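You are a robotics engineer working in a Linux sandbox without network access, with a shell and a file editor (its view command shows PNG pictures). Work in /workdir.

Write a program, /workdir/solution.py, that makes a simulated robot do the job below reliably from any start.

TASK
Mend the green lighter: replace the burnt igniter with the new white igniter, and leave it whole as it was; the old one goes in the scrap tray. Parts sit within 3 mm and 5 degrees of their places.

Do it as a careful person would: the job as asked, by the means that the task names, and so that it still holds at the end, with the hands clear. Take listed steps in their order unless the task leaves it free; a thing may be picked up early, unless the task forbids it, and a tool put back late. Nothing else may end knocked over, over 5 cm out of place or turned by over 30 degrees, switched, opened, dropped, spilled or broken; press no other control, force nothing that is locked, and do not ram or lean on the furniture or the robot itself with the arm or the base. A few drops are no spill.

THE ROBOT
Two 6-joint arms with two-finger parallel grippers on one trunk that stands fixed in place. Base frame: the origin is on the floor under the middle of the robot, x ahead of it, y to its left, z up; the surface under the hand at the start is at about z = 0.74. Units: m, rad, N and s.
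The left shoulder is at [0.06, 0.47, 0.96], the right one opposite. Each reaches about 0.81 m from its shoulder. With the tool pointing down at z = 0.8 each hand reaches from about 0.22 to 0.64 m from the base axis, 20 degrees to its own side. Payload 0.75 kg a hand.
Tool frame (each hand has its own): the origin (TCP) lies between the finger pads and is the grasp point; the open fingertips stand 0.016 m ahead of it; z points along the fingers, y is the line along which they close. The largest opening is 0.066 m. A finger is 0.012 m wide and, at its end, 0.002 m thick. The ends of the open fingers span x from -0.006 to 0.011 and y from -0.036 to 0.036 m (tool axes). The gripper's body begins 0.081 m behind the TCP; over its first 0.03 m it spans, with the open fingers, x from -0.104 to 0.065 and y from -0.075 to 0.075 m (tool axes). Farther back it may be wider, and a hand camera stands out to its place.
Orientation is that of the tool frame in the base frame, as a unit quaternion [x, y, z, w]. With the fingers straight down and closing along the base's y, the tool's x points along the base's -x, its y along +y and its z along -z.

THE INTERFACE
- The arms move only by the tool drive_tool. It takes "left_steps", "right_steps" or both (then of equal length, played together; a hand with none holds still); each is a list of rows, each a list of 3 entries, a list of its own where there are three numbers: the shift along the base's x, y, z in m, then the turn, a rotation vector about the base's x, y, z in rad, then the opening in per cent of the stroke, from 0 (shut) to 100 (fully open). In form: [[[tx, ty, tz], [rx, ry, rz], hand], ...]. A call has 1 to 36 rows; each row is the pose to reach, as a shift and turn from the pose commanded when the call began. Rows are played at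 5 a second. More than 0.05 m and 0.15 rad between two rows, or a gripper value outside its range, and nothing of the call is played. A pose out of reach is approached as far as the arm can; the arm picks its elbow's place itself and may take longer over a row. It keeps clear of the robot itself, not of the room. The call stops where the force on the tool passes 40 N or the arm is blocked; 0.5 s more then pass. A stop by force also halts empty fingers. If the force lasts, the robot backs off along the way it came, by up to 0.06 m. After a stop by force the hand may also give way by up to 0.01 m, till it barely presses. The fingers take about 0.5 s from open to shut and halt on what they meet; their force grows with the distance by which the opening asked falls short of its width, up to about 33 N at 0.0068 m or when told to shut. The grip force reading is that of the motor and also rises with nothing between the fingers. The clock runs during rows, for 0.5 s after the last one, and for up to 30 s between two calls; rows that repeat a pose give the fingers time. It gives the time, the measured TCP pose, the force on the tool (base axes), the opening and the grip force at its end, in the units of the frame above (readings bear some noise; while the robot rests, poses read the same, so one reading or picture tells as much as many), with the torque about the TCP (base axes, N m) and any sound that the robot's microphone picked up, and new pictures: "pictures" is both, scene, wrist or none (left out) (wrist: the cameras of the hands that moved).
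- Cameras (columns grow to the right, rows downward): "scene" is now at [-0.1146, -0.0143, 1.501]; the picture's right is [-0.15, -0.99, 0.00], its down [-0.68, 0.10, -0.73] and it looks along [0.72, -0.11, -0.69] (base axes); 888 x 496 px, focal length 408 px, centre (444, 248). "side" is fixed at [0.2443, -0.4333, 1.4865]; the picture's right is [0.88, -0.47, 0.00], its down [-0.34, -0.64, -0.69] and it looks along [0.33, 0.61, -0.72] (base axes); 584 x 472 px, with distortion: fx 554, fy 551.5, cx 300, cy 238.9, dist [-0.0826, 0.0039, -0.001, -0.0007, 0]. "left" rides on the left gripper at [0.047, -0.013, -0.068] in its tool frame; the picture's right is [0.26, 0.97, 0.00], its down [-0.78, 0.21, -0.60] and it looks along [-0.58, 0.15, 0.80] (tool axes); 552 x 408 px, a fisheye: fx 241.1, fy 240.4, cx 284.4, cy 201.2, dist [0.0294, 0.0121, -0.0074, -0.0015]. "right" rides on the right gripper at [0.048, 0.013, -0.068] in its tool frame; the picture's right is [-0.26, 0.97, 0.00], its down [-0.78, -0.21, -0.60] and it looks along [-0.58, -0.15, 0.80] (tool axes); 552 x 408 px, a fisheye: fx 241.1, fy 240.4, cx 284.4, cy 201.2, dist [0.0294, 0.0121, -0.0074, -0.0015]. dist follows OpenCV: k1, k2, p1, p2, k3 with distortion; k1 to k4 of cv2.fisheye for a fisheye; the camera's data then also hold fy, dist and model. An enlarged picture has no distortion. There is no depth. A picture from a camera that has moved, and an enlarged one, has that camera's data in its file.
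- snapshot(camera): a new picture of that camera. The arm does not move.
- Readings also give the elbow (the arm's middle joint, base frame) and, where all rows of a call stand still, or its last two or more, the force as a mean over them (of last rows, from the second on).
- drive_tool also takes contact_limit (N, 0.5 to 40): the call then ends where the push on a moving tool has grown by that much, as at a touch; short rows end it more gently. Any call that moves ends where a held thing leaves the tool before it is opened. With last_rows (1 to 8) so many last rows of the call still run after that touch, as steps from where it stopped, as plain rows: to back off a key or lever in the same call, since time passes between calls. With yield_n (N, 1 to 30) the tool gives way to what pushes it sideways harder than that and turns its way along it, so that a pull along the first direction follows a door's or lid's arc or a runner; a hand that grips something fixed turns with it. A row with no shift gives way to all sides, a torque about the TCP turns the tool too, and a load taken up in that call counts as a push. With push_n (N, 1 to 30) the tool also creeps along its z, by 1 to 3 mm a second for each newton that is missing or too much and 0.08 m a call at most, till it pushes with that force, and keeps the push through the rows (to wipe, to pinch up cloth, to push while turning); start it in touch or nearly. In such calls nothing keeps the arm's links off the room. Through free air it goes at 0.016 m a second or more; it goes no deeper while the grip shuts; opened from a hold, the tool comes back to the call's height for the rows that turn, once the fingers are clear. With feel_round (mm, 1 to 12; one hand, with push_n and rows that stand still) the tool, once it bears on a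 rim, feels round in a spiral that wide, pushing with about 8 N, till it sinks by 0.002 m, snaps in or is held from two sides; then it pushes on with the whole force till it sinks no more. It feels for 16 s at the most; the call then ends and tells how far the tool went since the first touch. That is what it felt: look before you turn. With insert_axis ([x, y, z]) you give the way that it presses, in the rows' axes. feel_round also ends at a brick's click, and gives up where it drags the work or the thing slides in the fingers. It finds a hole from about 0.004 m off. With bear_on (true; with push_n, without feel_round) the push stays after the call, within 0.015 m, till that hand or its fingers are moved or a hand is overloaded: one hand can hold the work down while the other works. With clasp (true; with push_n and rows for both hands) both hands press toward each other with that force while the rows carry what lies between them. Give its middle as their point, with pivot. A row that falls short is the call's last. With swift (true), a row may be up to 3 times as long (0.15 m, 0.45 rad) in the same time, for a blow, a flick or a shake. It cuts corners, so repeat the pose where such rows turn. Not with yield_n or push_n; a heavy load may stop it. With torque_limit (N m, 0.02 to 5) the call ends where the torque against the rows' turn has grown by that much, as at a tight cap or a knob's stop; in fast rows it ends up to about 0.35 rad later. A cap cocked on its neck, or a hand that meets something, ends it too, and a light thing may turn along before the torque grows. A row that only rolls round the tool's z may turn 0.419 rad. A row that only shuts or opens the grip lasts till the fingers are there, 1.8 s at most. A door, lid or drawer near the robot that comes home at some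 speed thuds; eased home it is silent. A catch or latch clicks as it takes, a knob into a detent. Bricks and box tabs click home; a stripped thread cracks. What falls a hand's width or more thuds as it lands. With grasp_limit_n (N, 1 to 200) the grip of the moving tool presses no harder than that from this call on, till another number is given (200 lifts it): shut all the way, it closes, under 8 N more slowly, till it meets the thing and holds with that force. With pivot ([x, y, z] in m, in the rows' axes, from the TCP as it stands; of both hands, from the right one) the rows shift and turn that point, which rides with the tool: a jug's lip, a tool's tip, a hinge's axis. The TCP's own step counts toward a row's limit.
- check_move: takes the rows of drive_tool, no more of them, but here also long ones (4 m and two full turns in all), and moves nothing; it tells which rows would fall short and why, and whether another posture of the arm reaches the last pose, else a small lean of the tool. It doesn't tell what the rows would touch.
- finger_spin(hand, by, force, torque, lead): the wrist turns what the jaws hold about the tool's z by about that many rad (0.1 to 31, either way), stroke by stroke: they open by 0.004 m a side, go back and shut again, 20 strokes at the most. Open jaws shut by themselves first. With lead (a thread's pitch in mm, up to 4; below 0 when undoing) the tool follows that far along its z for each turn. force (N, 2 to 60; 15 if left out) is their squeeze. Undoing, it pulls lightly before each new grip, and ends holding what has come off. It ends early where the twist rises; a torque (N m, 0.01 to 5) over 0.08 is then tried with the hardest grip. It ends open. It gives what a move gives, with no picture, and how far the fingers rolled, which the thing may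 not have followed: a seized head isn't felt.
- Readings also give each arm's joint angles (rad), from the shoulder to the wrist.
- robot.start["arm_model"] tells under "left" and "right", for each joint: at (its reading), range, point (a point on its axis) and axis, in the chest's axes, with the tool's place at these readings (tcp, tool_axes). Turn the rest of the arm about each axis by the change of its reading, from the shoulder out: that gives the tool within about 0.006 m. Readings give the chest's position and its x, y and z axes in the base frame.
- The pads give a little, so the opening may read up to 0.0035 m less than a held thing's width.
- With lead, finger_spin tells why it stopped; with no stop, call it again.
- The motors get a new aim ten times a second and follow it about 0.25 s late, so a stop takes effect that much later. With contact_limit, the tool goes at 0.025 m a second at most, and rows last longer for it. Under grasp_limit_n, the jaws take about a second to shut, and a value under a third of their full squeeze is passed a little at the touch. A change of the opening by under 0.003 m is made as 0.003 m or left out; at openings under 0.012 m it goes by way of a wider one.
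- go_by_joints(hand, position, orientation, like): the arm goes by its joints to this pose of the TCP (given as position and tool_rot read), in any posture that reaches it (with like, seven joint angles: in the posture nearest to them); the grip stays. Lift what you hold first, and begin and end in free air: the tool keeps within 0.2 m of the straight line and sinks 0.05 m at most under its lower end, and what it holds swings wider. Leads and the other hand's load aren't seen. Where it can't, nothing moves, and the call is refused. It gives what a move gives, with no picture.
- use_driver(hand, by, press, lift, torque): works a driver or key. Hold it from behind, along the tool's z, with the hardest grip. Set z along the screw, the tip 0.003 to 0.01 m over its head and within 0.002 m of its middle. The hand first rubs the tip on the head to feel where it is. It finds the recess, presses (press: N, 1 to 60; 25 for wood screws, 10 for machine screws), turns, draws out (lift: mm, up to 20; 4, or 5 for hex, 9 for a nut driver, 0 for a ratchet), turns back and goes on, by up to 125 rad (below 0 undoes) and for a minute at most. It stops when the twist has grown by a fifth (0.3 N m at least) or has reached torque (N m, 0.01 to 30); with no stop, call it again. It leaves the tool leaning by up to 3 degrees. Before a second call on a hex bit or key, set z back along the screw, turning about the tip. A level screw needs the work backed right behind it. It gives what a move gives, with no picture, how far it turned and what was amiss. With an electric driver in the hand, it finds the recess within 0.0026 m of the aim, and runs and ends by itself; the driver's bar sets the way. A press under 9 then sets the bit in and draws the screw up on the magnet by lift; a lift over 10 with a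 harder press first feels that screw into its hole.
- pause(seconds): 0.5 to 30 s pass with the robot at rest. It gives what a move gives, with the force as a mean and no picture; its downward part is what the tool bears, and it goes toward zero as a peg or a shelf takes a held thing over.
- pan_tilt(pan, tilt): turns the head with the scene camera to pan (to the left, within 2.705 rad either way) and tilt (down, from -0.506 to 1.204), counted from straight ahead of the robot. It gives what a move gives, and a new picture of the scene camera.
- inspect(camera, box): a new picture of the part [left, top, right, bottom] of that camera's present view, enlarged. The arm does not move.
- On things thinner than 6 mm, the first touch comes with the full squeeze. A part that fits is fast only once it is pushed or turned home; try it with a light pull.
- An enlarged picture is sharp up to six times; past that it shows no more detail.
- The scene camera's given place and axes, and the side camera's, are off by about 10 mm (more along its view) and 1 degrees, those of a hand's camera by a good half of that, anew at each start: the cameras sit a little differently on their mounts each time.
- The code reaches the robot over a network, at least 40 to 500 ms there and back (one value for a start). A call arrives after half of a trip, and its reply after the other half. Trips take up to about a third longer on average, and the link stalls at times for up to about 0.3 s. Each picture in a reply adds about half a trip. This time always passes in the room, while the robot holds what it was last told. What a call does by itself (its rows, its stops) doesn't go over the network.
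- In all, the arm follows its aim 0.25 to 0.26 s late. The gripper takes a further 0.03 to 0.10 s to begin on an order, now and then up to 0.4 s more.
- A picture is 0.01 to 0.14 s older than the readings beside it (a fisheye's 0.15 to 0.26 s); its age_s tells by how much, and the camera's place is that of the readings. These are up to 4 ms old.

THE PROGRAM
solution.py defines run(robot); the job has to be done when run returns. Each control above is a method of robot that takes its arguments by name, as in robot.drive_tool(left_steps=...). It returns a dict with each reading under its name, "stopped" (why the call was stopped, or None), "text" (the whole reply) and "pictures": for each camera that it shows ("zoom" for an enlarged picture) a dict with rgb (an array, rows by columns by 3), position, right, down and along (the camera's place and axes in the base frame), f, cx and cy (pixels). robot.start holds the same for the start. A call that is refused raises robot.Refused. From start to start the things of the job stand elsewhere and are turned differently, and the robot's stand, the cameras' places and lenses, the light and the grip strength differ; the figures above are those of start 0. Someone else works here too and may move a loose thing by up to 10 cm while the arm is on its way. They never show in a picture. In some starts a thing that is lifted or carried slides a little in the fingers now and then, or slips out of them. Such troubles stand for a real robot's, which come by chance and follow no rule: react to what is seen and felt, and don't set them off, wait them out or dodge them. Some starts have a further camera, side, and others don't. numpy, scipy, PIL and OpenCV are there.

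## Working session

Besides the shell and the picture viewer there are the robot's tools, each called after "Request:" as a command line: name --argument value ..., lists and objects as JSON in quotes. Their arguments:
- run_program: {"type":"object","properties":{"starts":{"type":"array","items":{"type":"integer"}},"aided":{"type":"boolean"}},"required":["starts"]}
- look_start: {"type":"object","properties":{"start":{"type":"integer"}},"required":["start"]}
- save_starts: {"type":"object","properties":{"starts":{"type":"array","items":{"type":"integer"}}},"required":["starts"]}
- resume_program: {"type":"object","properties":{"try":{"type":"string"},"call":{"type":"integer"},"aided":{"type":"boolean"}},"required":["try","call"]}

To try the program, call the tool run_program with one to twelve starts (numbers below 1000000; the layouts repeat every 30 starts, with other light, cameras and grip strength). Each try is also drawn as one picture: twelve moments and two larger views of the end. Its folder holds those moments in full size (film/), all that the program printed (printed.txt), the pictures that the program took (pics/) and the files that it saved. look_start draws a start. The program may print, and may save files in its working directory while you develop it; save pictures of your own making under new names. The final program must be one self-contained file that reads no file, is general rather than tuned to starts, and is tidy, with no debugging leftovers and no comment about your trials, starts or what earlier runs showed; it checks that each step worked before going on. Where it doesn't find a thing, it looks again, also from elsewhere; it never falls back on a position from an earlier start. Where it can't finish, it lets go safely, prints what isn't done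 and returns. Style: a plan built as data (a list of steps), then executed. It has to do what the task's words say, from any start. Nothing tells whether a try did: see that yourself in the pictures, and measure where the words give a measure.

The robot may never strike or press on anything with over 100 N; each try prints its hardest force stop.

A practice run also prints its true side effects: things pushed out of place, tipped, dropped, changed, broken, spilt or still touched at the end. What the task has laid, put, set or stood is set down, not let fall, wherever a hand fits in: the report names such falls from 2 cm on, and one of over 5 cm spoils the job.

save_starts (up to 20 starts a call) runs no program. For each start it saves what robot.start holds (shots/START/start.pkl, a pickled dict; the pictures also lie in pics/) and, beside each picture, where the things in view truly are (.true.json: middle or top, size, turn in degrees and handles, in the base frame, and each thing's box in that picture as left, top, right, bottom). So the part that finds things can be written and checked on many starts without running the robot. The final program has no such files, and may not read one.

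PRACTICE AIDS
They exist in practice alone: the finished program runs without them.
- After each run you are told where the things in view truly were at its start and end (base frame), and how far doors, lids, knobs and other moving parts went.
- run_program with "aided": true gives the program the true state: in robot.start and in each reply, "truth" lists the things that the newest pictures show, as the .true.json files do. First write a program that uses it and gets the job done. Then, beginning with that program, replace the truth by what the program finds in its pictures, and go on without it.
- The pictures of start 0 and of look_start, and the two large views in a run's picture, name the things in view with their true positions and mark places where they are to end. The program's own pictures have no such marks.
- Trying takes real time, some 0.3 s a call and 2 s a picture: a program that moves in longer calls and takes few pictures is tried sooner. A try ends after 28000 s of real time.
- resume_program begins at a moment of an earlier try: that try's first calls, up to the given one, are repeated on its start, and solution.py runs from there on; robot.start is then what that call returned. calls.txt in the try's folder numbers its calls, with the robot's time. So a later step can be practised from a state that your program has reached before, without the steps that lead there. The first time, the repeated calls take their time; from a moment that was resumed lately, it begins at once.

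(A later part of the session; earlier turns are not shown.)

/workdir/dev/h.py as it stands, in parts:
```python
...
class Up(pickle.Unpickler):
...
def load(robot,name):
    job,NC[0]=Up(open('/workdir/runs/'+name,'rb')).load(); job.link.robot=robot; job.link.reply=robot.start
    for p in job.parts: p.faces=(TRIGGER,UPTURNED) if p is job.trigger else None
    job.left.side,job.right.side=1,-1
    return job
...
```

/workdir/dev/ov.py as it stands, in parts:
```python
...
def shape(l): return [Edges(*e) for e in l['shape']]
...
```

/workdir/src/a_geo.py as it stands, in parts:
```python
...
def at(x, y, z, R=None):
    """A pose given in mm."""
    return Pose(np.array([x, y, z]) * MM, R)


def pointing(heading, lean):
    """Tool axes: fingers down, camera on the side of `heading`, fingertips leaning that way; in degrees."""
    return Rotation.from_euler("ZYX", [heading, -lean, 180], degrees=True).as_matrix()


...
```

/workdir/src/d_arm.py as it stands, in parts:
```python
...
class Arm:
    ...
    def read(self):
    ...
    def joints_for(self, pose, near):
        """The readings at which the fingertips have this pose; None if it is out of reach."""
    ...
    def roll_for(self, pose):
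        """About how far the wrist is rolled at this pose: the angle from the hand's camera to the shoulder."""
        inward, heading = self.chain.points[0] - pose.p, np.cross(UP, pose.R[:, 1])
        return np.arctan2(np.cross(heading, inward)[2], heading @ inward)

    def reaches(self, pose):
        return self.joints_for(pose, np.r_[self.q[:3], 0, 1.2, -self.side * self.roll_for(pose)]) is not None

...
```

```bash
cd /workdir && show(){ awk -v a=$2 -v b=$3 '{ if (match($0,/#[0-9]+/)) n=substr($0,RSTART+1,RLENGTH-1)+0; if (n>=a && n<=b) print }' runs/$1/log.txt | grep -v "board r" | cut -c1-${4:-175}; }; declare -f show > dev/show.sh; show 098_start121 313 325; echo; show 098_start121 389 404; echo; show 098_start122 357 368
```

```text
  #315 t346 R n3 tip[418.0 -74.9 838.4] F[7 6 -4] w66.0  e[-4 -35 16 4 0 -10] miss [1.3 2.0 2.3 0.2 -0.2 -0.2] 
    seek burnt igniter 0.89 [402.7 -39.5 740.0][-0.0 -0.0 -99.4]
    fit[141] #316 R burnt igniter r4 ok 0.80 n70 chi3 d[0.3 -1.1 8.6 0.3 4.0 1.1] tipd[-0.1 0.1 -0.3] [403.0 -40.7 748.3][-3.2 3.2 -98.3]
  #317 t349 R n5 tip[363.2 -15.5 841.6] F[-6 -8 2] w66.0  e[1 4 1 7 -7 -10] miss [-0.1 -0.5 -0.8 -0.3 -0.1 0.0] 
    seek lighter 0.86 [361.0 -44.2 740.0][0.0 0.0 -3.7]
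    fit[143] #318 R lighter r4 ok 0.94 n173 chi0 d[0.1 0.0 -0.3 -0.0 0.0 -0.0] tipd[-0.1 0.1 0.3] [361.1 -44.0 740.0][-0.0 0.0 -3.7]
  #319 t352 R n5 tip[351.8 -87.7 801.5] F[7 7 -4] w25.2  e[-3 -24 8 8 -6 -11] miss [0.3 -0.2 4.5 0.4 -0.2 -0.0] 
    fit[144] #320 R lighter r4 ok 0.95 n80 chi1 d[0.4 -0.9 -1.1 -0.1 0.0 -0.1] tipd[0.1 0.5 1.0] [361.6 -44.3 740.0][-0.0 0.0 -3.9]
  #321 t353 R n3 tip[349.8 -89.3 770.5] F[-2 -2 3] w25.2  e[4 14 -1 -7 0 8] miss [-1.2 -1.5 -2.5 0.1 0.1 0.1] 
    fit[146] #322 R lighter r4 ok 0.88 n52 chi0 d[0.1 0.0 -0.2 -0.0 0.0 -0.3] tipd[-0.0 0.0 0.2] [360.9 -44.3 740.0][0.0 0.0 -4.2]
  #323 t354 R n2 tip[349.8 -89.0 759.2] F[-5 -6 4] w25.2  e[2 15 -10 15 -6 -15] miss [-1.1 -1.4 -0.8 -0.5 0.1 0.0] 
  #324 t355 R n2 tip[351.3 -87.7 751.1] F[-6 -6 3] w25.2  e[-4 15 -9 15 -1 -18] miss [0.4 -0.0 0.1 -0.1 -0.1 -0.2] 
  #325 t356 R n2 tip[351.2 -87.7 746.9] F[-4 -4 5] w25.2  e[-3 14 -7 14 -5 -20] miss [0.3 -0.0 -0.1 -0.0 0.1 -0.2] 

  #390 t431 L n3 tip[389.7 159.7 839.1] F[8 -6 -4] w66.0  e[-5 -38 5 -2 3 6] miss [1.9 -0.5 2.0 -0.0 -0.6 -0.1] 
    seek new igniter 0.79 [393.4 127.6 740.0][0.0 0.0 137.6]
    fit[181] #391 L new igniter r4 NO 0.70 n73 chi1 d[-0.0 -0.0 -0.0 0.0 0.0 -0.0] tipd[0.0 0.0 0.0] 
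    fit[182] #391 L new igniter r11 ok 0.67 n70 chi0 d[-0.1 0.0 1.2 0.3 1.4 -5.0] tipd[0.0 0.0 -0.1] [393.3 127.6 741.1][1.8 0.3 132.7]
  #392 t442 L n36 tip[392.9 128.6 798.6] F[7 -9 -4] w21.9 
  #393 t443 L n2 tip[392.8 127.8 797.5] F[7 -11 -4] w21.9  e[-1 -52 19 0 -23 -4] miss [-0.7 0.2 -1.7 0.9 0.1 0.4] 
    fit[183] #394 L new igniter r4 NO 0.31 n33 chi0 d[0.0 0.0 0.0 0.0 0.0 0.0] tipd[0.0 0.0 0.0] 
    fit[184] #394 L new igniter r11 ok 0.63 n66 chi1 d[-3.0 -2.1 -2.1 -1.6 2.0 3.4] tipd[0.5 0.1 0.5] [390.9 125.7 739.6][3.3 3.2 136.0]
  #395 t444 L n3 tip[393.9 126.8 774.3] F[-7 8 3] w21.9  e[-6 -8 3 5 -21 5] miss [0.7 1.2 -0.0 0.2 0.0 -0.3] 
    fit[186] #396 L new igniter r4 NO 0.52 n55 chi0 d[0.0 0.0 0.0 0.0 0.0 -0.0] tipd[0.0 0.0 0.0] 
    fit[187] #396 L new igniter r11 NO 0.50 n53 chi0 d[0.0 0.0 0.0 0.0 0.0 -0.0] tipd[0.0 0.0 0.0] 
    fit[188] #396 L new igniter r24 NO 0.50 n53 chi0 d[0.0 0.0 0.0 0.0 0.0 -0.0] tipd[0.0 0.0 0.0] 
!!! the new igniter isn't where it should be
  #397 t447 L n5 tip[394.3 126.8 774.3] F[1 -1 0] w33.9  e[-6 -8 3 7 -20 4]
  #398 t448 L n2 tip[395.8 125.1 788.5] F[4 -6 -5] w33.9  e[-4 -44 2 2 -7 -1] miss [1.5 -1.7 2.3 -0.8 -0.3 -0.0] touch
  #399 t449 L n2 tip[394.7 126.9 794.7] F[1 -1 -5] w33.9  e[2 -47 0 0 -10 -6] miss [0.5 0.1 0.4 -0.4 -0.2 0.3] 
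  #400 t457 L n36 tip[394.2 160.6 839.4] F[10 -4 -2] w66.0 
  #401 t458 L n2 tip[394.0 161.2 841.2] F[9 -5 -4] w66.0  e[1 -35 4 0 -3 -1] miss [0.9 0.6 3.8 -0.4 -0.9 0.5] 
    seek new igniter 0.79 [393.1 127.2 740.0][0.0 0.0 137.6]
    fit[190] #402 L new igniter r4 NO 0.65 n68 chi0 d[0.0 0.0 0.0 0.0 0.0 0.0] tipd[0.0 0.0 0.0] 
    fit[191] #402 L new igniter r11 ok 0.70 n74 chi0 d[-0.0 -0.1 0.7 -0.6 1.7 -1.3] tipd[0.0 0.1 -0.1] [393.1 127.2 740.6][1.7 1.5 136.3]
  #403 t468 L n36 tip[393.0 128.5 795.2] F[8 -10 -4] w21.9 
  #404 t469 L n1 tip[393.0 128.5 795.3] F[8 -10 -4] w21.9  e[0 -52 21 0 -26 -7] miss [-0.3 1.3 -3.3 1.1 0.4 0.4] 

  #358 t404 R n3 tip[414.8 -73.0 837.4] F[8 9 -5] w66.0  e[-1 -36 3 9 4 -5] miss [1.1 -0.6 1.3 0.3 -0.1 0.1] 
    seek burnt igniter 0.81 [397.6 -53.5 740.0][0.0 0.0 -51.0]
    fit[192] #359 R burnt igniter r4 ok 0.92 n80 chi0 d[-0.4 0.5 2.6 0.7 2.4 -1.6] tipd[0.0 -0.2 -0.3] [397.2 -53.2 742.3][-0.4 2.6 -52.7]
  #360 t407 R n5 tip[361.5 -20.0 839.1] F[-6 -7 2] w66.0  e[3 4 -20 2 7 1] miss [-1.2 -1.7 -3.4 -0.0 0.2 -0.2] 
    seek lighter 0.95 [360.4 -49.4 740.0][0.0 0.0 -3.7]
    fit[194] #361 R lighter r4 ok 0.99 n183 chi1 d[-1.1 0.3 -1.0 -0.2 0.0 -0.6] tipd[-0.3 0.3 1.1] [359.1 -48.6 740.0][-0.0 0.0 -4.3]
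  #362 t409 R n5 tip[350.2 -90.5 801.0] F[7 7 -4] w25.1  e[-4 -31 4 24 -7 -21] miss [1.2 1.4 4.0 -0.2 -0.2 0.1] 
    fit[195] #363 R lighter r4 ok 0.99 n82 chi3 d[0.2 -1.2 -1.6 -0.1 0.1 -0.1] tipd[0.2 0.7 1.5] [359.6 -48.9 740.0][0.0 0.0 -4.4]
  #364 t411 R n3 tip[349.2 -91.9 773.3] F[1 1 4] w25.1  e[-1 9 2 11 -4 -6] miss [0.5 0.3 0.3 0.3 -0.1 0.1] 
    fit[197] #365 R lighter r4 ok 0.98 n61 chi1 d[-0.2 0.3 -0.6 -0.0 0.0 -0.3] tipd[0.0 0.1 0.5] [358.7 -48.4 740.0][0.0 0.0 -4.7]
  #366 t412 R n2 tip[349.2 -93.4 758.7] F[-1 -2 3] w25.1  e[6 8 -5 4 4 3] miss [0.9 -1.6 -1.3 0.1 -0.2 -0.2] 
  #367 t413 R n2 tip[347.6 -92.9 750.4] F[-3 -4 5] w25.1  e[4 9 -13 11 1 -8] miss [-0.7 -1.2 -0.5 -0.2 0.1 -0.2] 
  #368 t414 R n2 tip[347.8 -92.6 746.3] F[-4 -4 4] w25.1  e[4 8 -12 15 -2 -12] miss [-0.5 -0.8 -0.6 -0.2 0.2 -0.1] 
```

```bash
cd /workdir && . dev/show.sh; show 098_start123 345 392; echo; show 098_start124 283 312
```

```text
  #346 t356 R n3 tip[431.8 -92.6 838.7] F[9 8 -4] w65.9  e[-14 -15 0 48 4 -54] miss [1.7 1.4 2.6 0.2 -0.4 -0.2] 
    seek burnt igniter 0.77 [399.6 -73.8 740.0][0.0 0.0 8.1]
    fit[155] #347 R burnt igniter r4 ok 0.95 n83 chi0 d[-0.3 0.2 0.0 -0.2 0.6 -1.1] tipd[0.0 -0.0 -0.0] [399.4 -73.6 740.0][-0.2 0.6 7.0]
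  #348 t358 R n5 tip[374.6 -13.0 839.0] F[-8 -10 0] w65.9  e[-6 20 -13 40 -10 -44] miss [-1.6 -2.4 -3.4 -0.6 0.7 0.2] 
    seek lighter 0.94 [373.9 -39.8 740.0][0.0 0.0 -3.7]
    fit[157] #349 R lighter r4 ok 0.99 n183 chi0 d[0.0 -0.3 -0.7 -0.1 0.0 0.3] tipd[-0.2 0.3 0.7] [373.7 -39.8 740.0][-0.0 0.0 -3.4]
  #350 t360 R n5 tip[365.7 -82.5 802.1] F[7 6 -5] w24.9  e[-16 -9 1 71 -13 -75] miss [1.4 0.8 5.1 -0.1 -0.7 -0.1] 
    fit[158] #351 R lighter r4 ok 0.99 n86 chi1 d[0.1 -0.8 -0.8 -0.0 0.0 -0.1] tipd[0.1 0.4 0.7] [374.0 -40.1 740.0][0.0 0.0 -3.5]
  #352 t362 R n3 tip[363.0 -86.9 770.1] F[-1 1 2] w24.9  e[-14 32 -12 66 -3 -77] miss [-1.0 -3.3 -2.9 -0.2 0.2 -0.6] 
    fit[160] #353 R lighter r4 ok 0.98 n58 chi1 d[0.4 0.3 -0.5 -0.0 0.0 -0.0] tipd[-0.1 0.1 0.5] [373.8 -39.7 740.0][0.0 0.0 -3.5]
  #354 t363 R n2 tip[362.4 -85.2 758.8] F[-5 -6 4] w24.9  e[-10 35 -29 67 1 -80] miss [-1.7 -2.0 -1.2 -0.2 -0.0 -0.3] 
  #355 t364 R n2 tip[363.9 -84.9 749.8] F[-6 -6 5] w24.9  e[-14 33 -27 70 0 -78] miss [-0.1 -1.6 -1.2 -0.2 -0.1 0.0] 
  #356 t365 R n2 tip[364.4 -84.5 746.2] F[-5 -6 4] w24.9  e[-10 34 -28 75 4 -88] miss [0.4 -1.2 -0.8 -0.2 -0.2 -0.3] 
    fit[162] #357 R lighter r4 ok 0.98 n44 chi0 d[0.3 0.3 -0.2 0.0 -0.0 -0.1] tipd[-0.0 0.0 0.2] [373.8 -39.5 740.0][0.0 0.0 -3.5]
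  #358 t367 R n5 tip[364.5 -82.7 746.4] F[-4 -5 4] w9.7  e[-10 31 -22 69 2 -76]
  #359 t368 R n3 tip[322.1 -79.8 747.6] F[7 7 -7] w9.7  e[-8 -7 -8 90 -1 -92] miss [2.5 0.1 1.2 -0.1 -0.3 -0.1] touch
  #360 t370 R n5 tip[322.3 -79.7 749.7] F[6 5 -4] w24.6  e[-9 0 -12 90 4 -96]
  #361 t371 R n2 tip[322.2 -80.4 763.0] F[1 2 -7] w24.6  e[-10 -3 -12 85 -1 -94] miss [-0.1 -0.7 1.3 -0.3 -0.0 0.1] touch
  #362 t372 R n3 tip[324.0 -77.9 796.3] F[0 -1 -6] w24.6  e[-12 -6 -13 73 -10 -78] miss [1.7 1.7 3.3 0.1 0.0 0.3] 
  #363 t374 R n5 tip[398.9 -99.7 835.2] F[-9 -6 0] w65.7  e[-12 27 -17 47 2 -57] miss [-0.0 2.9 -1.8 0.8 -0.0 0.5] 
    seek burnt igniter 0.87 [399.6 -71.2 740.0][0.0 0.0 8.1]
    fit[165] #364 R burnt igniter r4 ok 0.86 n75 chi1 d[0.4 -0.2 1.9 0.9 -5.0 -1.9] tipd[-0.0 0.0 -0.1] [400.1 -71.4 741.9][0.5 -5.0 6.1]
  #365 t376 R n3 tip[398.3 -73.2 798.2] F[-6 -7 3] w21.8  e[-6 28 -24 43 -1 -52] miss [-1.1 -1.6 -1.6 -0.0 0.2 -0.1] 
    fit[166] #366 R burnt igniter r4 ok 0.78 n68 chi1 d[0.1 1.1 -0.4 0.7 -0.7 0.0] tipd[-0.0 -0.1 -0.0] [400.1 -70.4 741.5][1.2 -5.7 6.2]
  #367 t377 R n2 tip[398.5 -70.5 775.8] F[2 1 3] w21.8  e[-11 30 -8 66 -2 -75] miss [-0.7 0.2 0.3 -0.4 -0.1 -0.2] 
    fit[168] #368 R burnt igniter r4 NO 0.60 n52 chi0 d[0.0 -0.0 0.0 0.0 0.0 -0.0] tipd[0.0 0.0 0.0] 
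    fit[169] #368 R burnt igniter r11 NO 0.60 n52 chi0 d[0.0 -0.0 0.0 0.0 0.0 -0.0] tipd[0.0 0.0 0.0] 
    fit[170] #368 R burnt igniter r24 NO 0.60 n52 chi0 d[0.0 -0.0 0.0 0.0 0.0 -0.0] tipd[0.0 0.0 0.0] 
   TRUTH white ign [485 284 757] y-90 t0 | red trigg [362 -232 747] y-90 t0 | green cas [363 207 746] y-90 t0 | nose coll [313 -157 752] y-3 t90 | scrap tra [485 -135 762] y-9
!!! TROUBLE the burnt igniter isn't where it should be
  #369 t379 R n5 tip[397.9 -71.1 774.0] F[2 2 2] w33.7  e[-11 29 -15 59 6 -68]
  #370 t380 R n2 tip[398.5 -69.9 786.6] F[0 0 -6] w33.7  e[-11 -11 -23 45 11 -50] miss [0.6 1.2 0.6 0.4 -0.4 0.1] touch
  #371 t381 R n2 tip[398.0 -70.0 794.5] F[-2 -1 -6] w33.7  e[-11 -10 -25 43 11 -47] miss [0.1 1.1 0.5 0.4 -0.3 0.2] 
=== 6 put the burnt igniter in the scrap tray (call 371)
  #372 t383 R n4 tip[399.2 -98.4 839.5] F[6 5 -4] w65.8  e[-13 -14 -2 39 -4 -40] miss [0.4 2.0 1.9 0.4 0.1 0.6] 
    seek burnt igniter 0.87 [399.6 -71.5 740.0][0.0 0.0 8.1]
    fit[172] #373 R burnt igniter r4 ok 0.90 n78 chi0 d[0.3 0.1 2.2 0.9 -3.8 -1.2] tipd[0.0 -0.1 -0.1] [399.9 -71.4 742.0][0.6 -3.9 6.9]
  #374 t385 R n3 tip[399.3 -73.1 797.8] F[-8 -7 2] w21.8  e[-6 26 -24 42 0 -48] miss [-0.0 -1.6 -2.2 -0.0 0.2 -0.4] 
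    fit[173] #375 R burnt igniter r4 ok 0.76 n66 chi1 d[1.2 1.3 -0.1 0.7 -0.6 -0.5] tipd[-0.2 -0.2 -0.1] [400.8 -70.3 741.9][1.2 -4.5 6.4]
  #376 t386 R n2 tip[399.0 -71.8 775.9] F[3 2 4] w21.8  e[-7 31 -12 48 -2 -55] miss [-0.5 -1.1 0.5 -0.2 0.0 -0.2] 
    fit[175] #377 R burnt igniter r4 NO 0.57 n50 chi1 d[0.0 0.0 0.0 -0.0 0.0 0.0] tipd[0.0 0.0 0.0] 
    fit[176] #377 R burnt igniter r11 NO 0.57 n50 chi0 d[0.0 0.0 0.0 -0.0 0.0 0.0] tipd[0.0 0.0 0.0] 
    fit[177] #377 R burnt igniter r24 NO 0.57 n50 chi0 d[0.0 0.0 0.0 -0.0 0.0 0.0] tipd[0.0 0.0 0.0] 
   TRUTH white ign [485 284 757] y-90 t0 | red trigg [362 -232 747] y-90 t0 | green cas [363 207 746] y-90 t0 | nose coll [313 -157 752] y-3 t90 | scrap tra [485 -135 762] y-9
!!! TROUBLE the burnt igniter isn't where it should be
  #378 t388 R n5 tip[397.8 -72.1 774.7] F[2 -2 3] w33.7  e[-10 30 -14 57 1 -64]
  #379 t389 R n2 tip[398.8 -72.2 788.1] F[1 2 -5] w33.7  e[-11 -8 -24 44 7 -43] miss [1.0 -0.1 1.5 0.0 -0.5 0.2] touch
  #380 t390 R n2 tip[399.1 -72.4 795.2] F[0 0 -6] w33.7  e[-11 -10 -23 46 8 -51] miss [1.3 -0.3 0.6 -0.1 -0.4 -0.2] 
=== 6 put the burnt igniter in the scrap tray (call 380)
  #381 t391 R n4 tip[399.7 -97.9 840.2] F[8 7 -4] w65.8  e[-14 -13 3 46 -6 -48] miss [0.7 2.6 2.6 0.1 -0.1 0.5] 
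    seek burnt igniter 0.86 [399.7 -71.5 740.0][0.0 0.0 8.1]
    fit[179] #382 R burnt igniter r4 ok 0.83 n72 chi1 d[0.5 0.2 2.5 1.6 -5.3 -1.6] tipd[0.0 -0.1 -0.2] [400.2 -71.4 742.3][1.2 -5.4 6.4]
  #383 t394 R n3 tip[398.6 -73.7 798.0] F[-5 -5 3] w22.5  e[-7 30 -27 47 4 -53] miss [-0.8 -2.0 -2.2 -0.0 0.0 -0.4] 
    fit[180] #384 R burnt igniter r4 ok 0.82 n71 chi1 d[-0.3 0.9 -0.9 2.2 -0.1 -0.1] tipd[0.1 -0.1 0.1] [399.9 -70.6 741.4][3.3 -5.7 6.2]
  #385 t395 R n2 tip[399.4 -73.1 774.8] F[2 2 3] w22.5  e[-10 31 -14 46 1 -50] miss [0.2 -2.0 -0.7 -0.1 0.1 -0.1] 
    fit[182] #386 R burnt igniter r4 NO 0.64 n56 chi0 d[0.0 0.0 0.0 -0.0 -0.0 -0.0] tipd[0.0 0.0 0.0] 
    fit[183] #386 R burnt igniter r11 ok 0.64 n56 chi0 d[0.1 -0.5 -0.5 0.5 0.0 0.2] tipd[0.0 0.1 0.2] [400.1 -71.1 741.2][3.8 -5.7 6.5]
  #387 t396 R n2 tip[399.7 -71.6 762.0] F[2 1 3] w22.5  e[-11 31 -17 44 6 -49] miss [0.3 0.1 -0.1 0.0 -0.2 -0.1] 
  #388 t397 R n2 tip[399.8 -72.2 752.5] F[-4 -2 4] w22.5  e[-10 30 -25 48 6 -61] miss [0.4 -0.5 -0.6 -0.1 0.1 -0.5] touch
  #389 t398 R n2 tip[400.9 -72.8 748.8] F[-2 -3 4] w22.5  e[-10 32 -25 56 10 -64] miss [1.6 -1.1 -0.2 -0.2 -0.2 -0.5] touch
    fit[185] #390 R burnt igniter r4 NO 0.69 n60 chi0 d[-0.0 0.0 0.0 -0.0 0.0 0.0] tipd[0.0 0.0 0.0] 
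    fit[186] #390 R burnt igniter r11 ok 0.69 n60 chi0 d[0.0 -0.0 -0.5 -0.1 -0.5 -0.7] tipd[0.0 0.1 0.2] [400.2 -71.0 740.9][3.6 -6.3 5.8]
  #391 t400 R n5 tip[401.2 -72.5 749.0] F[-5 -4 4] w11.1  e[-10 31 -24 56 10 -64]
    fit[188] #392 R burnt igniter(held) r4 ok 0.83 n49 chi4 d[1.9 0.9 -0.3 -0.3 0.6 0.1] tipd[0.0 0.0 0.0] [401.9 -70.1 740.5][3.3 -5.7 5.8]

  #284 t360 R n3 tip[419.1 -99.8 836.8] F[8 7 -4] w66.1  e[-14 -18 9 46 -4 -55] miss [0.3 2.4 0.7 0.6 -0.1 0.3] 
    seek burnt igniter 0.81 [412.8 -70.7 740.0][0.0 0.0 13.4]
    fit[129] #285 R burnt igniter r4 ok 0.86 n75 chi1 d[-0.2 0.4 1.7 2.1 -4.4 -1.1] tipd[0.0 -0.1 -0.1] [412.7 -70.3 741.6][1.6 -4.6 12.3]
  #286 t364 R n4 tip[411.3 -70.7 801.0] F[-6 -5 2] w22.4  e[-8 26 -20 43 5 -52] miss [-0.7 -0.1 1.4 0.4 -0.3 -0.4] 
    fit[130] #287 R burnt igniter r4 ok 0.70 n61 chi0 d[-0.1 0.9 0.2 1.0 -0.4 0.3] tipd[-0.0 -0.2 -0.1] [412.6 -69.6 741.7][2.6 -5.2 12.6]
  #288 t365 R n3 tip[410.7 -72.4 774.5] F[0 0 3] w22.4  e[-16 28 -9 54 3 -63] miss [-1.2 -2.3 -1.2 -0.5 0.1 -0.2] 
    fit[132] #289 R burnt igniter r4 NO 0.59 n51 chi0 d[-0.0 -0.0 0.0 0.0 0.0 0.0] tipd[0.0 0.0 0.0] 
    fit[133] #289 R burnt igniter r11 NO 0.59 n51 chi0 d[-0.0 -0.0 0.0 0.0 0.0 0.0] tipd[0.0 0.0 0.0] 
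    fit[134] #289 R burnt igniter r24 NO 0.60 n52 chi0 d[-0.0 -0.0 0.0 0.0 0.0 0.0] tipd[0.0 0.0 0.0] 
!!! the burnt igniter isn't where it should be
  #290 t368 R n5 tip[411.1 -73.2 773.8] F[0 1 3] w34.3  e[-13 28 -11 50 5 -56]
  #291 t369 R n2 tip[412.2 -72.9 787.0] F[2 3 -4] w34.3  e[-13 -6 -21 43 13 -46] miss [1.1 0.4 1.1 0.2 -0.5 0.2] touch
  #292 t370 R n2 tip[411.6 -73.0 793.8] F[-2 1 -5] w34.3  e[-12 -8 -21 41 11 -46] miss [0.5 0.2 -0.0 0.2 -0.2 0.2] 
  #293 t372 R n4 tip[411.9 -101.5 837.9] F[7 7 -4] w66.1  e[-11 -11 1 47 -5 -46] miss [0.9 -1.6 -0.1 -0.3 0.3 0.4] 
    seek burnt igniter 0.78 [413.0 -70.8 740.0][0.0 0.0 13.4]
    fit[136] #294 R burnt igniter r4 ok 0.87 n76 chi3 d[0.8 0.6 2.1 4.0 -11.1 -1.9] tipd[-0.0 -0.1 -0.2] [413.7 -70.3 741.9][2.6 -11.4 11.5]
  #295 t375 R n4 tip[412.6 -71.6 799.4] F[2 1 3] w22.0  e[-8 26 -4 68 2 -79] miss [0.4 -0.7 -0.3 -0.2 -0.1 -0.9] 
    fit[137] #296 R burnt igniter r4 NO 0.60 n52 chi0 d[-0.0 -0.0 0.0 0.0 -0.0 0.0] tipd[0.0 0.0 0.0] 
    fit[138] #296 R burnt igniter r11 NO 0.30 n26 chi2 d[-0.0 -0.0 0.0 0.0 -0.0 0.0] tipd[0.0 0.0 0.0] 
    fit[139] #296 R burnt igniter r24 NO 0.29 n25 chi0 d[-0.0 -0.0 0.0 0.0 -0.0 0.0] tipd[0.0 0.0 0.0] 
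!!! the burnt igniter isn't where it should be
  #297 t377 R n4 tip[410.5 -97.2 838.4] F[0 0 -5] w65.8  e[-15 -12 -15 40 6 -41] miss [-1.0 3.4 0.4 0.8 -0.1 1.0] 
    seek burnt igniter 0.76 [412.7 -70.7 740.0][0.0 0.0 13.4]
    fit[141] #298 R burnt igniter r4 ok 0.78 n68 chi0 d[-1.3 0.3 0.6 0.9 0.7 -1.4] tipd[0.1 -0.0 -0.1] [411.5 -70.5 740.5][0.9 0.6 12.0]
  #299 t380 R n4 tip[411.0 -70.6 800.2] F[-8 -6 2] w21.7  e[-7 30 -24 36 11 -40] miss [-0.6 0.1 1.8 0.4 -0.1 -0.1] 
    fit[142] #300 R burnt igniter r4 ok 0.79 n69 chi0 d[0.4 0.9 0.2 0.7 0.5 -0.3] tipd[-0.1 -0.1 -0.1] [411.7 -69.8 740.6][1.7 1.0 11.8]
  #301 t382 R n3 tip[412.6 -71.4 775.1] F[-7 -6 3] w21.7  e[-11 32 -25 36 7 -40] miss [1.0 -1.3 0.5 0.0 -0.1 -0.2] 
    fit[144] #302 R burnt igniter r4 ok 0.98 n85 chi1 d[0.4 0.0 -0.1 1.0 -0.8 0.9] tipd[-0.0 0.0 0.0] [411.7 -69.8 740.6][2.6 0.2 12.7]
  #303 t383 R n2 tip[411.4 -72.1 761.1] F[2 1 2] w21.7  e[-11 32 -14 42 6 -47] miss [-0.5 -2.0 -0.6 -0.3 0.1 -0.2] 
  #304 t384 R n2 tip[411.7 -69.4 753.1] F[-8 -6 6] w21.3  e[-6 32 -23 41 6 -50] miss [-0.1 0.7 0.4 -0.0 0.1 -0.2] touch
  #305 t386 R n2 tip[412.1 -68.5 752.5] F[-9 -6 8] w21.0  e[-12 36 -20 40 -1 -46] miss [0.3 1.6 3.8 0.3 -0.0 0.1] touch
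    fit[146] #306 R burnt igniter r4 ok 0.78 n68 chi0 d[-0.1 0.3 -0.5 0.3 0.2 0.1] tipd[0.0 0.0 0.2] [411.7 -69.4 740.5][2.9 0.4 12.7]
  #307 t387 R n2 tip[411.2 -70.2 757.7] F[7 6 -4] w21.7  e[-13 -13 -6 41 9 -48] miss [-0.6 -0.4 -3.9 -0.4 0.4 -0.1] 
  #308 t388 R n2 tip[412.8 -68.8 754.3] F[-4 -1 6] w21.3  e[-11 25 -6 40 3 -48] miss [1.0 1.0 1.7 0.3 -0.0 -0.0] touch
  #309 t390 R n2 tip[413.4 -67.4 753.7] F[0 -2 8] w21.3  e[-5 32 -8 33 6 -43] miss [1.7 2.5 5.1 0.7 -0.3 -0.1] touch
    fit[148] #310 R burnt igniter r4 ok 0.77 n67 chi0 d[0.1 0.0 -0.1 0.1 0.0 -0.4] tipd[0.0 0.0 0.0] [411.8 -69.4 740.6][3.0 0.4 12.3]
  #311 t391 R n2 tip[409.6 -69.5 761.0] F[8 6 -6] w21.7  e[-5 -16 -4 35 10 -39] miss [0.8 1.0 -0.5 0.2 -0.1 0.1] 
  #312 t392 R n2 tip[408.3 -69.9 754.3] F[2 1 3] w21.7  e[-5 27 -11 36 6 -39] miss [-0.4 0.5 1.7 0.3 -0.1 0.1] touch
```

```bash
cd /workdir && . dev/show.sh; show 098_start121 326 334;  show 098_start122 370 377; python3 dev/ov.py 098_start121 3 3 182 184 187 && cp /tmp/m.png /tmp/a.png && python3 dev/ov.py 098_start123 3 3 165 166 168 && cp /tmp/m.png /tmp/b.png && python3 dev/ov.py 098_start124 3 3 129 132 146 && python3 -c "
import cv2,numpy as np
ims=[cv2.imread(f) for f in ('/tmp/a.png','/tmp/b.png','/tmp/m.png')]; w=max(i.shape[1] for i in ims)
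cv2.imwrite('/tmp/m.png',np.vstack([np.pad(i,((0,0),(0,w-i.shape[1]),(0,0))) for i in ims]))"
```

```text
    fit[148] #326 R lighter r4 ok 0.89 n40 chi1 d[0.2 0.6 -0.2 0.0 -0.0 -0.4] tipd[-0.1 -0.0 0.2] [361.1 -43.7 740.0][0.0 0.0 -4.6]
  #327 t358 R n5 tip[351.9 -86.9 747.2] F[-4 -4 3] w9.6  e[-3 13 -6 9 0 -13]
  #328 t360 R n3 tip[307.1 -82.5 748.8] F[7 6 -6] w9.6  e[1 -25 11 28 -12 -24] miss [0.1 1.7 1.5 -0.0 0.1 0.3] touch
  #329 t361 R n5 tip[307.3 -82.4 750.0] F[6 6 -5] w24.6  e[-3 -19 4 28 1 -28]
  #330 t362 R n2 tip[308.2 -82.4 763.3] F[3 4 -6] w24.6  e[-3 -22 4 21 1 -27] miss [0.8 0.0 1.3 -0.1 -0.1 -0.2] touch
  #331 t364 R n3 tip[309.8 -81.2 796.1] F[0 -1 -5] w24.6  e[-3 -20 -6 17 5 -20] miss [2.4 1.2 3.1 0.3 -0.5 -0.2] 
  #332 t365 R n6 tip[407.3 -74.3 839.9] F[-7 -7 1] w66.0  e[-4 7 -4 2 4 -6] miss [-1.4 1.8 -4.3 0.2 0.4 0.6] 
    seek burnt igniter 0.91 [402.7 -39.1 740.0][-0.0 -0.0 -94.0]
    fit[151] #333 R burnt igniter r4 ok 1.00 n87 chi1 d[0.9 -0.0 2.2 -0.5 -3.9 -1.9] tipd[-0.0 -0.0 -0.1] [403.4 -39.2 742.1][2.8 -3.4 -95.9]
!!! the right hand can't reach there
  #334 t368 R n2 tip[408.0 -72.8 839.3] F[7 5 -4] w66.0  e[0 -36 17 1 -9 -6] miss [-0.2 1.9 0.8 0.1 0.3 0.0] 
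  #370 t416 R n5 tip[347.8 -92.3 746.2] F[-3 -4 5] w9.6  e[3 8 -10 20 0 -14]
  #371 t417 R n3 tip[302.8 -90.2 746.0] F[5 6 -6] w9.6  e[3 -30 -3 22 3 -18] miss [-0.1 -1.2 -0.3 -0.2 -0.1 -0.2] touch
  #372 t419 R n5 tip[302.4 -89.5 746.8] F[6 6 -5] w24.8  e[2 -28 -4 15 5 -11]
  #373 t420 R n2 tip[303.9 -89.6 759.2] F[3 3 -6] w24.8  e[2 -31 -4 17 10 -14] miss [1.5 -0.1 0.4 -0.0 -0.2 -0.2] touch
  #374 t421 R n3 tip[302.6 -87.7 793.0] F[0 1 -6] w24.8  e[-1 -34 -5 24 9 -22] miss [0.2 1.8 0.0 -0.1 -0.2 0.0] 
  #375 t423 R n6 tip[400.9 -84.6 836.5] F[-8 -6 1] w65.7  e[-1 0 -8 6 7 -6] miss [-0.8 -0.2 -2.5 0.3 0.6 0.1] 
    seek burnt igniter 0.92 [397.3 -51.4 740.0][0.0 0.0 -56.4]
    fit[202] #376 R burnt igniter r4 ok 1.00 n87 chi1 d[-0.1 -0.2 3.3 0.4 0.8 2.6] tipd[0.0 -0.0 -0.1] [397.2 -51.7 743.2][-0.1 0.9 -53.8]
!!! the right hand can't reach there
  #377 t426 R n2 tip[402.1 -82.5 839.1] F[0 0 -6] w65.7  e[2 -43 -4 5 6 -3] miss [0.6 1.1 -0.2 0.1 -0.1 0.1] 
```

View /tmp/m.png

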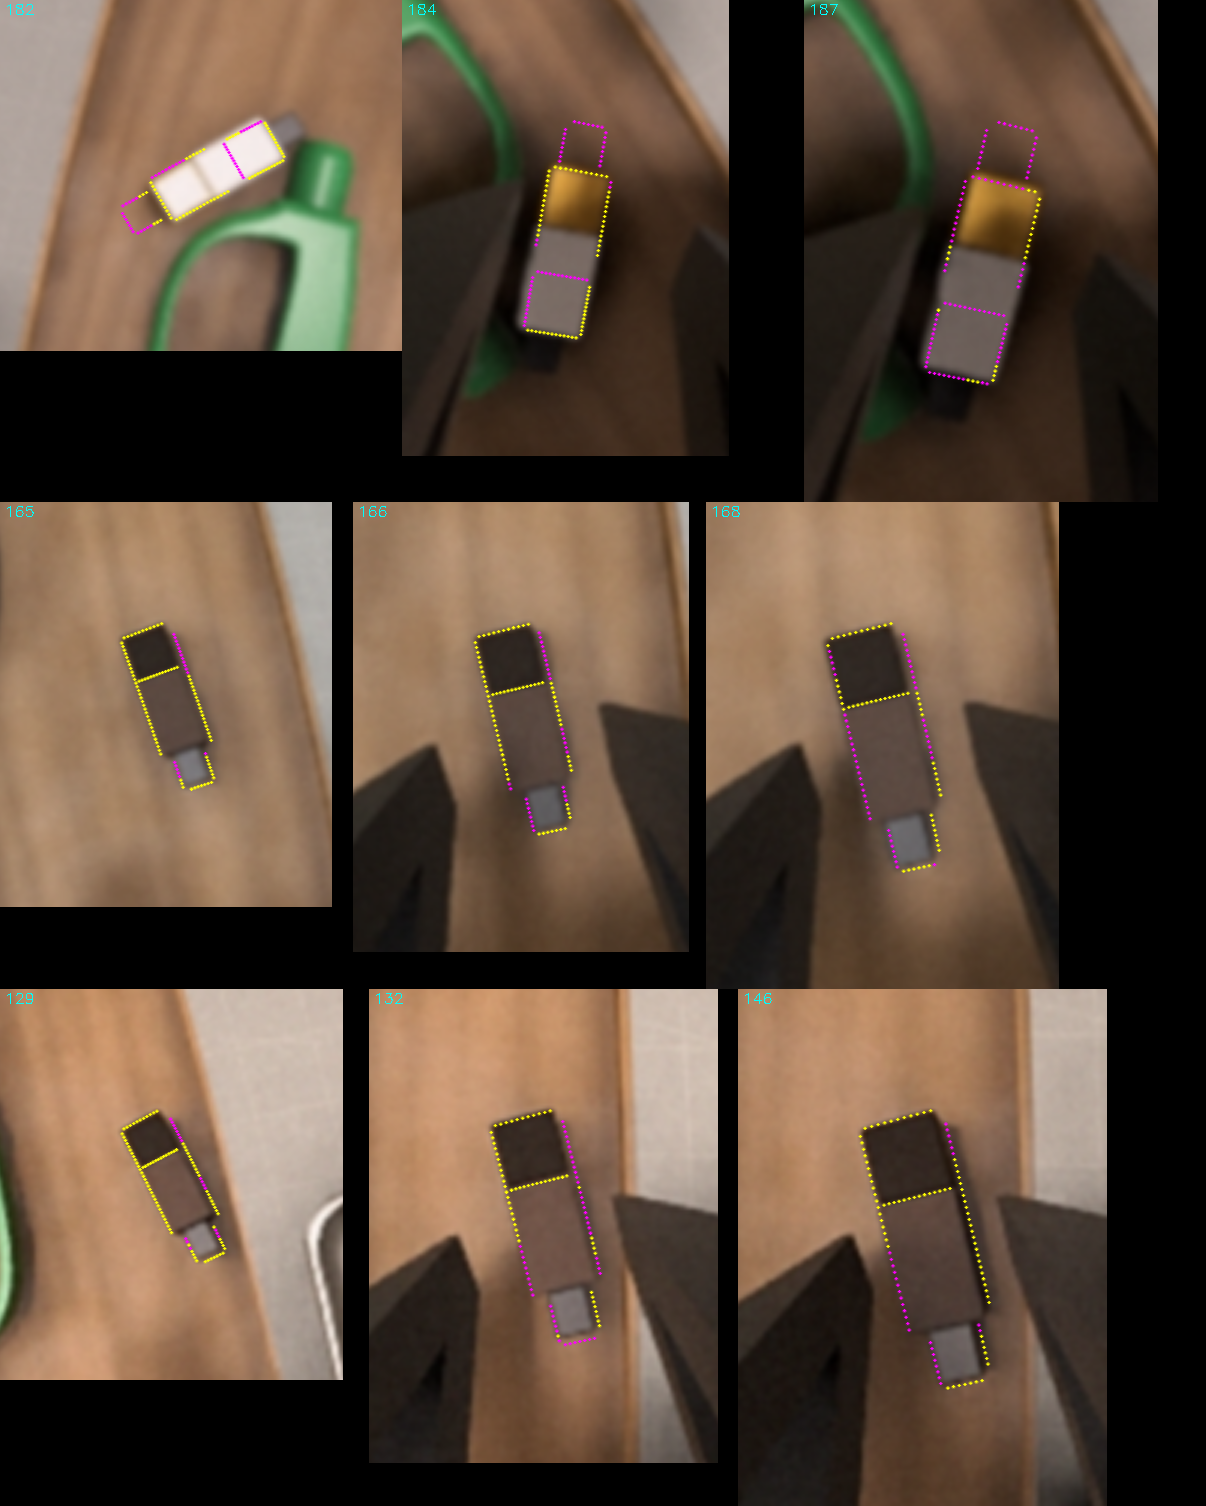

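```bash
cd /workdir && mkdir -p /tmp/w && cd /tmp/w && cat > /tmp/r.py <<'EOF'
import glob
for f in sorted(glob.glob('/workdir/src/[a-f]_*.py')): exec(open(f).read())
exec(open('/workdir/dev/h.py').read())
job,_=Up(open('/workdir/runs/098_start121/state7.pkl','rb')).load()
a=job.right; print(a.chain.range.T)
q=a.q
start=at(407,-74,840,pointing(90,24)); q=a.joints_for(start,np.r_[a.q[:3],0,1.2,-a.side*a.roll_for(start)]); print(q)
np.set_printoptions(precision=2,formatter=None,suppress=True)
for x,y in ((403,-39),(380,-120),(360,-200),(360,-270),(485,-135)):
  for z in (750,800,850):
    for lean in (24,12,0):
        print(x,y,z,lean,''.join('#' if a.reaches(at(x,y,z,pointing(h,lean))) else '.' for h in range(90,450,10)))
EOF
python3 /tmp/r.py
```

```text
[[-3.1 -1.8 0.0 -3.1 -1.8 -3.1]
 [3.1 1.2 3.1 3.1 2.2 3.1]]
[0.7 0.5 1.6 0.4 0.8 2.1]
403 -39 750 24 ########.............###########.###
403 -39 750 12 ############.....###############..##
403 -39 750 0 ################################..##
403 -39 800 24 #########............###########.###
403 -39 800 12 ################################..##
403 -39 800 0 ################################..##
403 -39 850 24 #########............###########.###
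403 -39 850 12 ##############.#################..##
403 -39 850 0 ################################..##
380 -120 750 24 ################################.###
380 -120 750 12 ################################.###
380 -120 750 0 ################################.###
380 -120 800 24 ################################.###
380 -120 800 12 ################################.###
380 -120 800 0 ################################.###
380 -120 850 24 ################################.###
380 -120 850 12 ################################.###
380 -120 850 0 ################################.###
360 -200 750 24 ##############################...###
360 -200 750 12 ###############################.####
360 -200 750 0 ###############################..###
360 -200 800 24 ####################################
360 -200 800 12 ###############################.####
360 -200 800 0 ###############################..###
360 -200 850 24 ###############################.####
360 -200 850 12 ###############################..###
360 -200 850 0 ###############################..###
360 -270 750 24 #############################....###
360 -270 750 12 ####################################
360 -270 750 0 ##############################..####
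360 -270 800 24 ####################################
360 -270 800 12 ###############################.####
360 -270 800 0 ##############################..####
360 -270 850 24 ####################################
360 -270 850 12 ###############################.####
360 -270 850 0 ##############################..####
485 -135 750 24 #######............############.####
485 -135 750 12 ###############################.####
485 -135 750 0 ###############################.####
485 -135 800 24 ########...........############.####
485 -135 800 12 ###############################.####
485 -135 800 0 ###############################.####
485 -135 850 24 ########...........############.####
485 -135 850 12 ###############################.####
485 -135 850 0 ###############################.####
```

```bash
cd /workdir && . dev/show.sh; for a in "097_start106 223 260" "097_start107 342 380" "097_start109 161 175" "097_start120 257 285" "098_start124 339 389" "098_start125 452 462" "098_start122 277 330"; do echo "== $a"; show $a | grep -E "seek (tri|bur)|!!!|fit.*(trigger|burnt).* ok" | sed -E 's/ d\[[^]]*\] tipd\[[^]]*\]//; s/^ +//' | cut -c1-120 | head -22; done
```

```text
== 097_start106 223 260
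seek trigger 0.47 [416.5 -112.2 734.0][0.0 0.0 170.2]
seek trigger 0.45 None
seek trigger 0.45 None
seek trigger 0.43 None
seek trigger 0.65 [430.9 -123.5 734.0][0.0 0.0 140.7]
fit[99] #229 R trigger r11 ok 0.68 n103 chi4 [430.7 -122.8 740.1][-10.6 5.9 144.4]
!!! the trigger isn't where it should be
seek trigger 0.41 None
seek trigger 0.40 None
seek trigger 0.41 None
seek trigger 0.39 None
seek trigger 0.35 None
seek trigger 0.33 None
seek trigger 0.48 [435.5 -135.9 734.0][0.0 0.0 110.9]
seek trigger 0.47 [435.5 -141.6 745.0][0.0 0.0 107.3]
seek trigger 0.64 [442.1 -134.6 734.0][0.0 0.0 118.3]
seek trigger 0.36 None
seek trigger 0.35 None
seek trigger 0.40 None
seek trigger 0.38 None
seek trigger 0.41 None
seek trigger 0.38 None
== 097_start107 342 380
seek trigger 0.01 None
seek trigger 0.39 None
seek trigger 0.00 None
seek trigger 0.36 None
seek trigger 0.00 None
seek trigger 0.47 [394.1 -39.1 745.0][0.0 0.0 118.2]
seek trigger 0.00 None
seek trigger 0.37 None
seek trigger 0.47 [357.4 -28.6 734.0][0.0 0.0 -75.5]
seek trigger 0.01 None
seek trigger 0.40 None
seek trigger 0.00 None
seek trigger 0.37 None
seek trigger 0.00 None
seek trigger 0.45 None
seek trigger 0.00 None
seek trigger 0.37 None
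!!! the trigger can't be made out
seek trigger 0.02 None
seek trigger 0.40 None
seek trigger 0.00 None
seek trigger 0.37 None
== 097_start109 161 175
seek trigger 0.48 [453.2 -217.2 734.0][0.0 0.0 88.4]
seek trigger 0.42 None
seek trigger 0.61 [392.0 -225.4 734.0][0.0 0.0 -63.6]
fit[76] #165 R trigger r11 ok 0.62 n86 chi5 [391.7 -223.7 733.1][10.2 7.2 -59.3]
!!! the trigger isn't where it should be
seek trigger 0.70 [391.5 -225.9 734.0][0.0 0.0 -63.6]
seek trigger 0.68 [389.9 -226.7 745.0][0.0 0.0 -63.6]
seek trigger 0.72 [389.9 -222.7 734.0][0.0 0.0 -67.3]
fit[89] #171 R trigger r11 ok 0.67 n92 chi3 [391.1 -225.1 738.7][6.3 3.0 -59.7]
!!! the trigger isn't where it should be
seek trigger 0.70 [390.4 -225.5 734.0][0.0 0.0 -63.6]
seek trigger 0.67 [389.6 -226.3 745.0][0.0 0.0 -63.6]
fit[98] #175 R trigger r11 ok 0.60 n83 chi5 [389.4 -224.0 742.9][7.2 11.7 -59.2]
== 097_start120 257 285
seek trigger 0.00 None
seek trigger 0.76 [358.8 -59.9 745.0][0.0 0.0 -9.8]
fit[119] #259 R trigger r11 ok 0.70 n107 chi2 [356.2 -60.5 748.7][-5.5 7.3 -9.2]
!!! the trigger isn't where it should be
seek trigger 0.00 None
seek trigger 0.78 [360.1 -59.6 745.0][0.0 0.0 -9.8]
fit[125] #263 R trigger r11 ok 0.71 n108 chi3 [356.5 -60.6 748.2][-4.6 8.9 -9.1]
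fit[127] #265 R trigger r11 ok 0.61 n85 chi1 [358.6 -58.9 746.4][-3.8 7.3 -7.8]
fit[130] #267 R trigger r11 ok 0.64 n98 chi3 [358.7 -58.4 745.0][-3.0 5.8 -7.4]
!!! the trigger isn't where it should be
seek trigger 0.00 None
seek trigger 0.79 [359.8 -59.6 745.0][0.0 0.0 -9.8]
fit[137] #276 R trigger r11 ok 0.70 n107 chi3 [356.7 -60.5 748.9][-4.5 8.5 -8.9]
!!! the trigger isn't where it should be
seek trigger 0.00 None
seek trigger 0.78 [360.1 -59.9 745.0][0.0 0.0 -9.8]
fit[142] #280 R trigger r4 ok 0.72 n110 chi2 [357.3 -60.4 746.7][-4.1 7.3 -9.4]
fit[144] #282 R trigger r11 ok 0.64 n97 chi1 [358.3 -58.3 745.2][-3.3 6.9 -8.1]
fit[147] #284 R trigger r11 ok 0.64 n98 chi2 [358.8 -58.0 744.6][-2.9 8.4 -7.4]
== 098_start124 339 389
seek burnt igniter 0.62 [423.0 32.6 740.0][0.0 0.0 2.7]
seek burnt igniter 0.77 [362.2 46.2 751.0][0.0 0.0 2.7]
seek burnt igniter 0.66 [421.9 -68.9 740.0][-0.0 -0.0 -180.0]
seek burnt igniter 0.66 [418.7 -69.7 751.0][-0.0 -0.0 -180.0]
seek burnt igniter 0.59 [419.5 -28.9 751.0][-0.0 -0.0 -180.0]
seek burnt igniter 0.68 [339.0 -122.6 751.0][0.0 0.0 2.7]
fit[181] #345 R burnt igniter r11 ok 0.70 n61 chi1 [338.1 -123.9 752.3][1.2 6.8 -4.4]
!!! the burnt igniter isn't where it should be
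seek burnt igniter 0.65 [442.4 -140.0 755.0][-0.0 -0.0 -180.0]
fit[187] #349 R burnt igniter r11 ok 0.71 n62 chi72 [442.7 -136.0 751.0][-104.8 0.8 -143.5]
!!! the burnt igniter is out of reach
seek burnt igniter 0.76 [507.4 -85.3 755.0][0.0 0.0 -88.7]
seek burnt igniter 0.79 [342.8 -24.8 751.0][0.0 0.0 -2.7]
seek burnt igniter 0.76 [505.6 -85.4 755.0][0.0 0.0 -88.7]
seek burnt igniter 0.75 [502.4 -90.2 766.0][0.0 0.0 -88.7]
seek burnt igniter 0.73 [512.8 -86.2 755.0][0.0 0.0 -88.7]
seek burnt igniter 0.72 [506.4 -87.8 766.0][0.0 0.0 -88.7]
seek burnt igniter 0.76 [468.1 -83.0 755.0][0.0 0.0 88.7]
seek burnt igniter 0.74 [467.3 -89.4 766.0][0.0 0.0 88.7]
seek burnt igniter 0.74 [498.2 -89.0 755.0][-0.0 -0.0 -108.0]
seek burnt igniter 0.77 [447.7 -103.9 755.0][0.0 0.0 -2.7]
seek burnt igniter 0.77 [451.2 -155.0 766.0][-0.0 -0.0 -180.0]
== 098_start125 452 462
seek burnt igniter 0.53 [418.9 -76.5 740.0][-0.0 -0.0 -174.6]
seek burnt igniter 0.81 [357.7 -61.8 751.0][0.0 0.0 -18.8]
fit[237] #454 R burnt igniter r4 ok 0.76 n66 chi3 [358.9 -63.2 756.9][-2.6 -5.5 -19.0]
!!! TROUBLE the burnt igniter isn't where it should be
seek burnt igniter 0.60 [418.8 -67.0 740.0][-0.0 -0.0 -174.6]
seek burnt igniter 0.85 [357.2 -62.6 751.0][0.0 0.0 158.5]
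fit[245] #458 R burnt igniter r4 ok 0.82 n71 chi5 [359.0 -62.0 756.5][-16.0 -8.9 162.3]
!!! TROUBLE the burnt igniter isn't where it should be
seek burnt igniter 0.56 [418.7 -82.2 740.0][-0.0 -0.0 -180.0]
seek burnt igniter 0.86 [357.8 -63.2 751.0][0.0 0.0 163.9]
fit[253] #462 R burnt igniter r4 ok 0.76 n66 chi4 [359.5 -63.3 755.1][-19.1 -5.7 162.9]
== 098_start122 277 330
seek burnt igniter 0.59 [419.2 75.9 740.0][0.0 0.0 -2.7]
seek burnt igniter 0.72 [380.0 60.7 751.0][0.0 0.0 -2.7]
seek burnt igniter 0.59 [419.2 94.3 740.0][0.0 0.0 -2.7]
seek burnt igniter 0.78 [382.9 6.3 751.0][0.0 0.0 2.7]
fit[135] #281 R burnt igniter r4 ok 0.77 n67 chi2 [381.2 5.7 753.0][1.2 3.8 -1.9]
fit[137] #283 R burnt igniter r11 ok 0.67 n58 chi0 [380.9 6.8 752.6][3.0 3.3 -5.1]
fit[140] #285 R burnt igniter r11 ok 0.66 n57 chi0 [380.5 6.6 752.6][3.3 3.6 -5.7]
!!! the burnt igniter isn't where it should be
seek burnt igniter 0.54 [418.7 85.4 740.0][0.0 0.0 -2.7]
seek burnt igniter 0.69 [380.0 67.0 751.0][0.0 0.0 2.7]
seek burnt igniter 0.57 [419.2 89.7 740.0][0.0 0.0 -2.7]
seek burnt igniter 0.78 [382.9 5.7 751.0][0.0 0.0 2.7]
fit[156] #296 R burnt igniter r4 ok 0.83 n72 chi8 [381.0 5.4 752.4][3.6 18.1 -4.6]
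fit[157] #298 R burnt igniter r4 ok 0.72 n54 chi2 [380.2 6.5 753.6][3.4 16.5 -4.8]
fit[159] #300 R burnt igniter r4 ok 0.77 n54 chi2 [378.6 7.2 752.8][5.9 16.3 -6.0]
!!! the burnt igniter isn't where it should be
seek burnt igniter 0.56 [419.3 86.5 740.0][0.0 0.0 -2.7]
seek burnt igniter 0.73 [383.3 5.7 751.0][0.0 0.0 -2.7]
fit[170] #309 R burnt igniter r24 ok 0.66 n57 chi8 [385.6 4.8 754.1][1.0 -22.7 -9.5]
fit[172] #311 R burnt igniter r11 ok 0.91 n73 chi1 [383.7 6.6 754.3][2.9 -24.6 -3.2]
fit[174] #313 R burnt igniter r4 ok 0.74 n58 chi2 [385.2 3.8 753.1][1.8 -23.0 -4.0]
fit[176] #317 R burnt igniter r4 ok 0.70 n59 chi1 [384.5 3.6 753.6][0.2 -23.4 -5.4]
```

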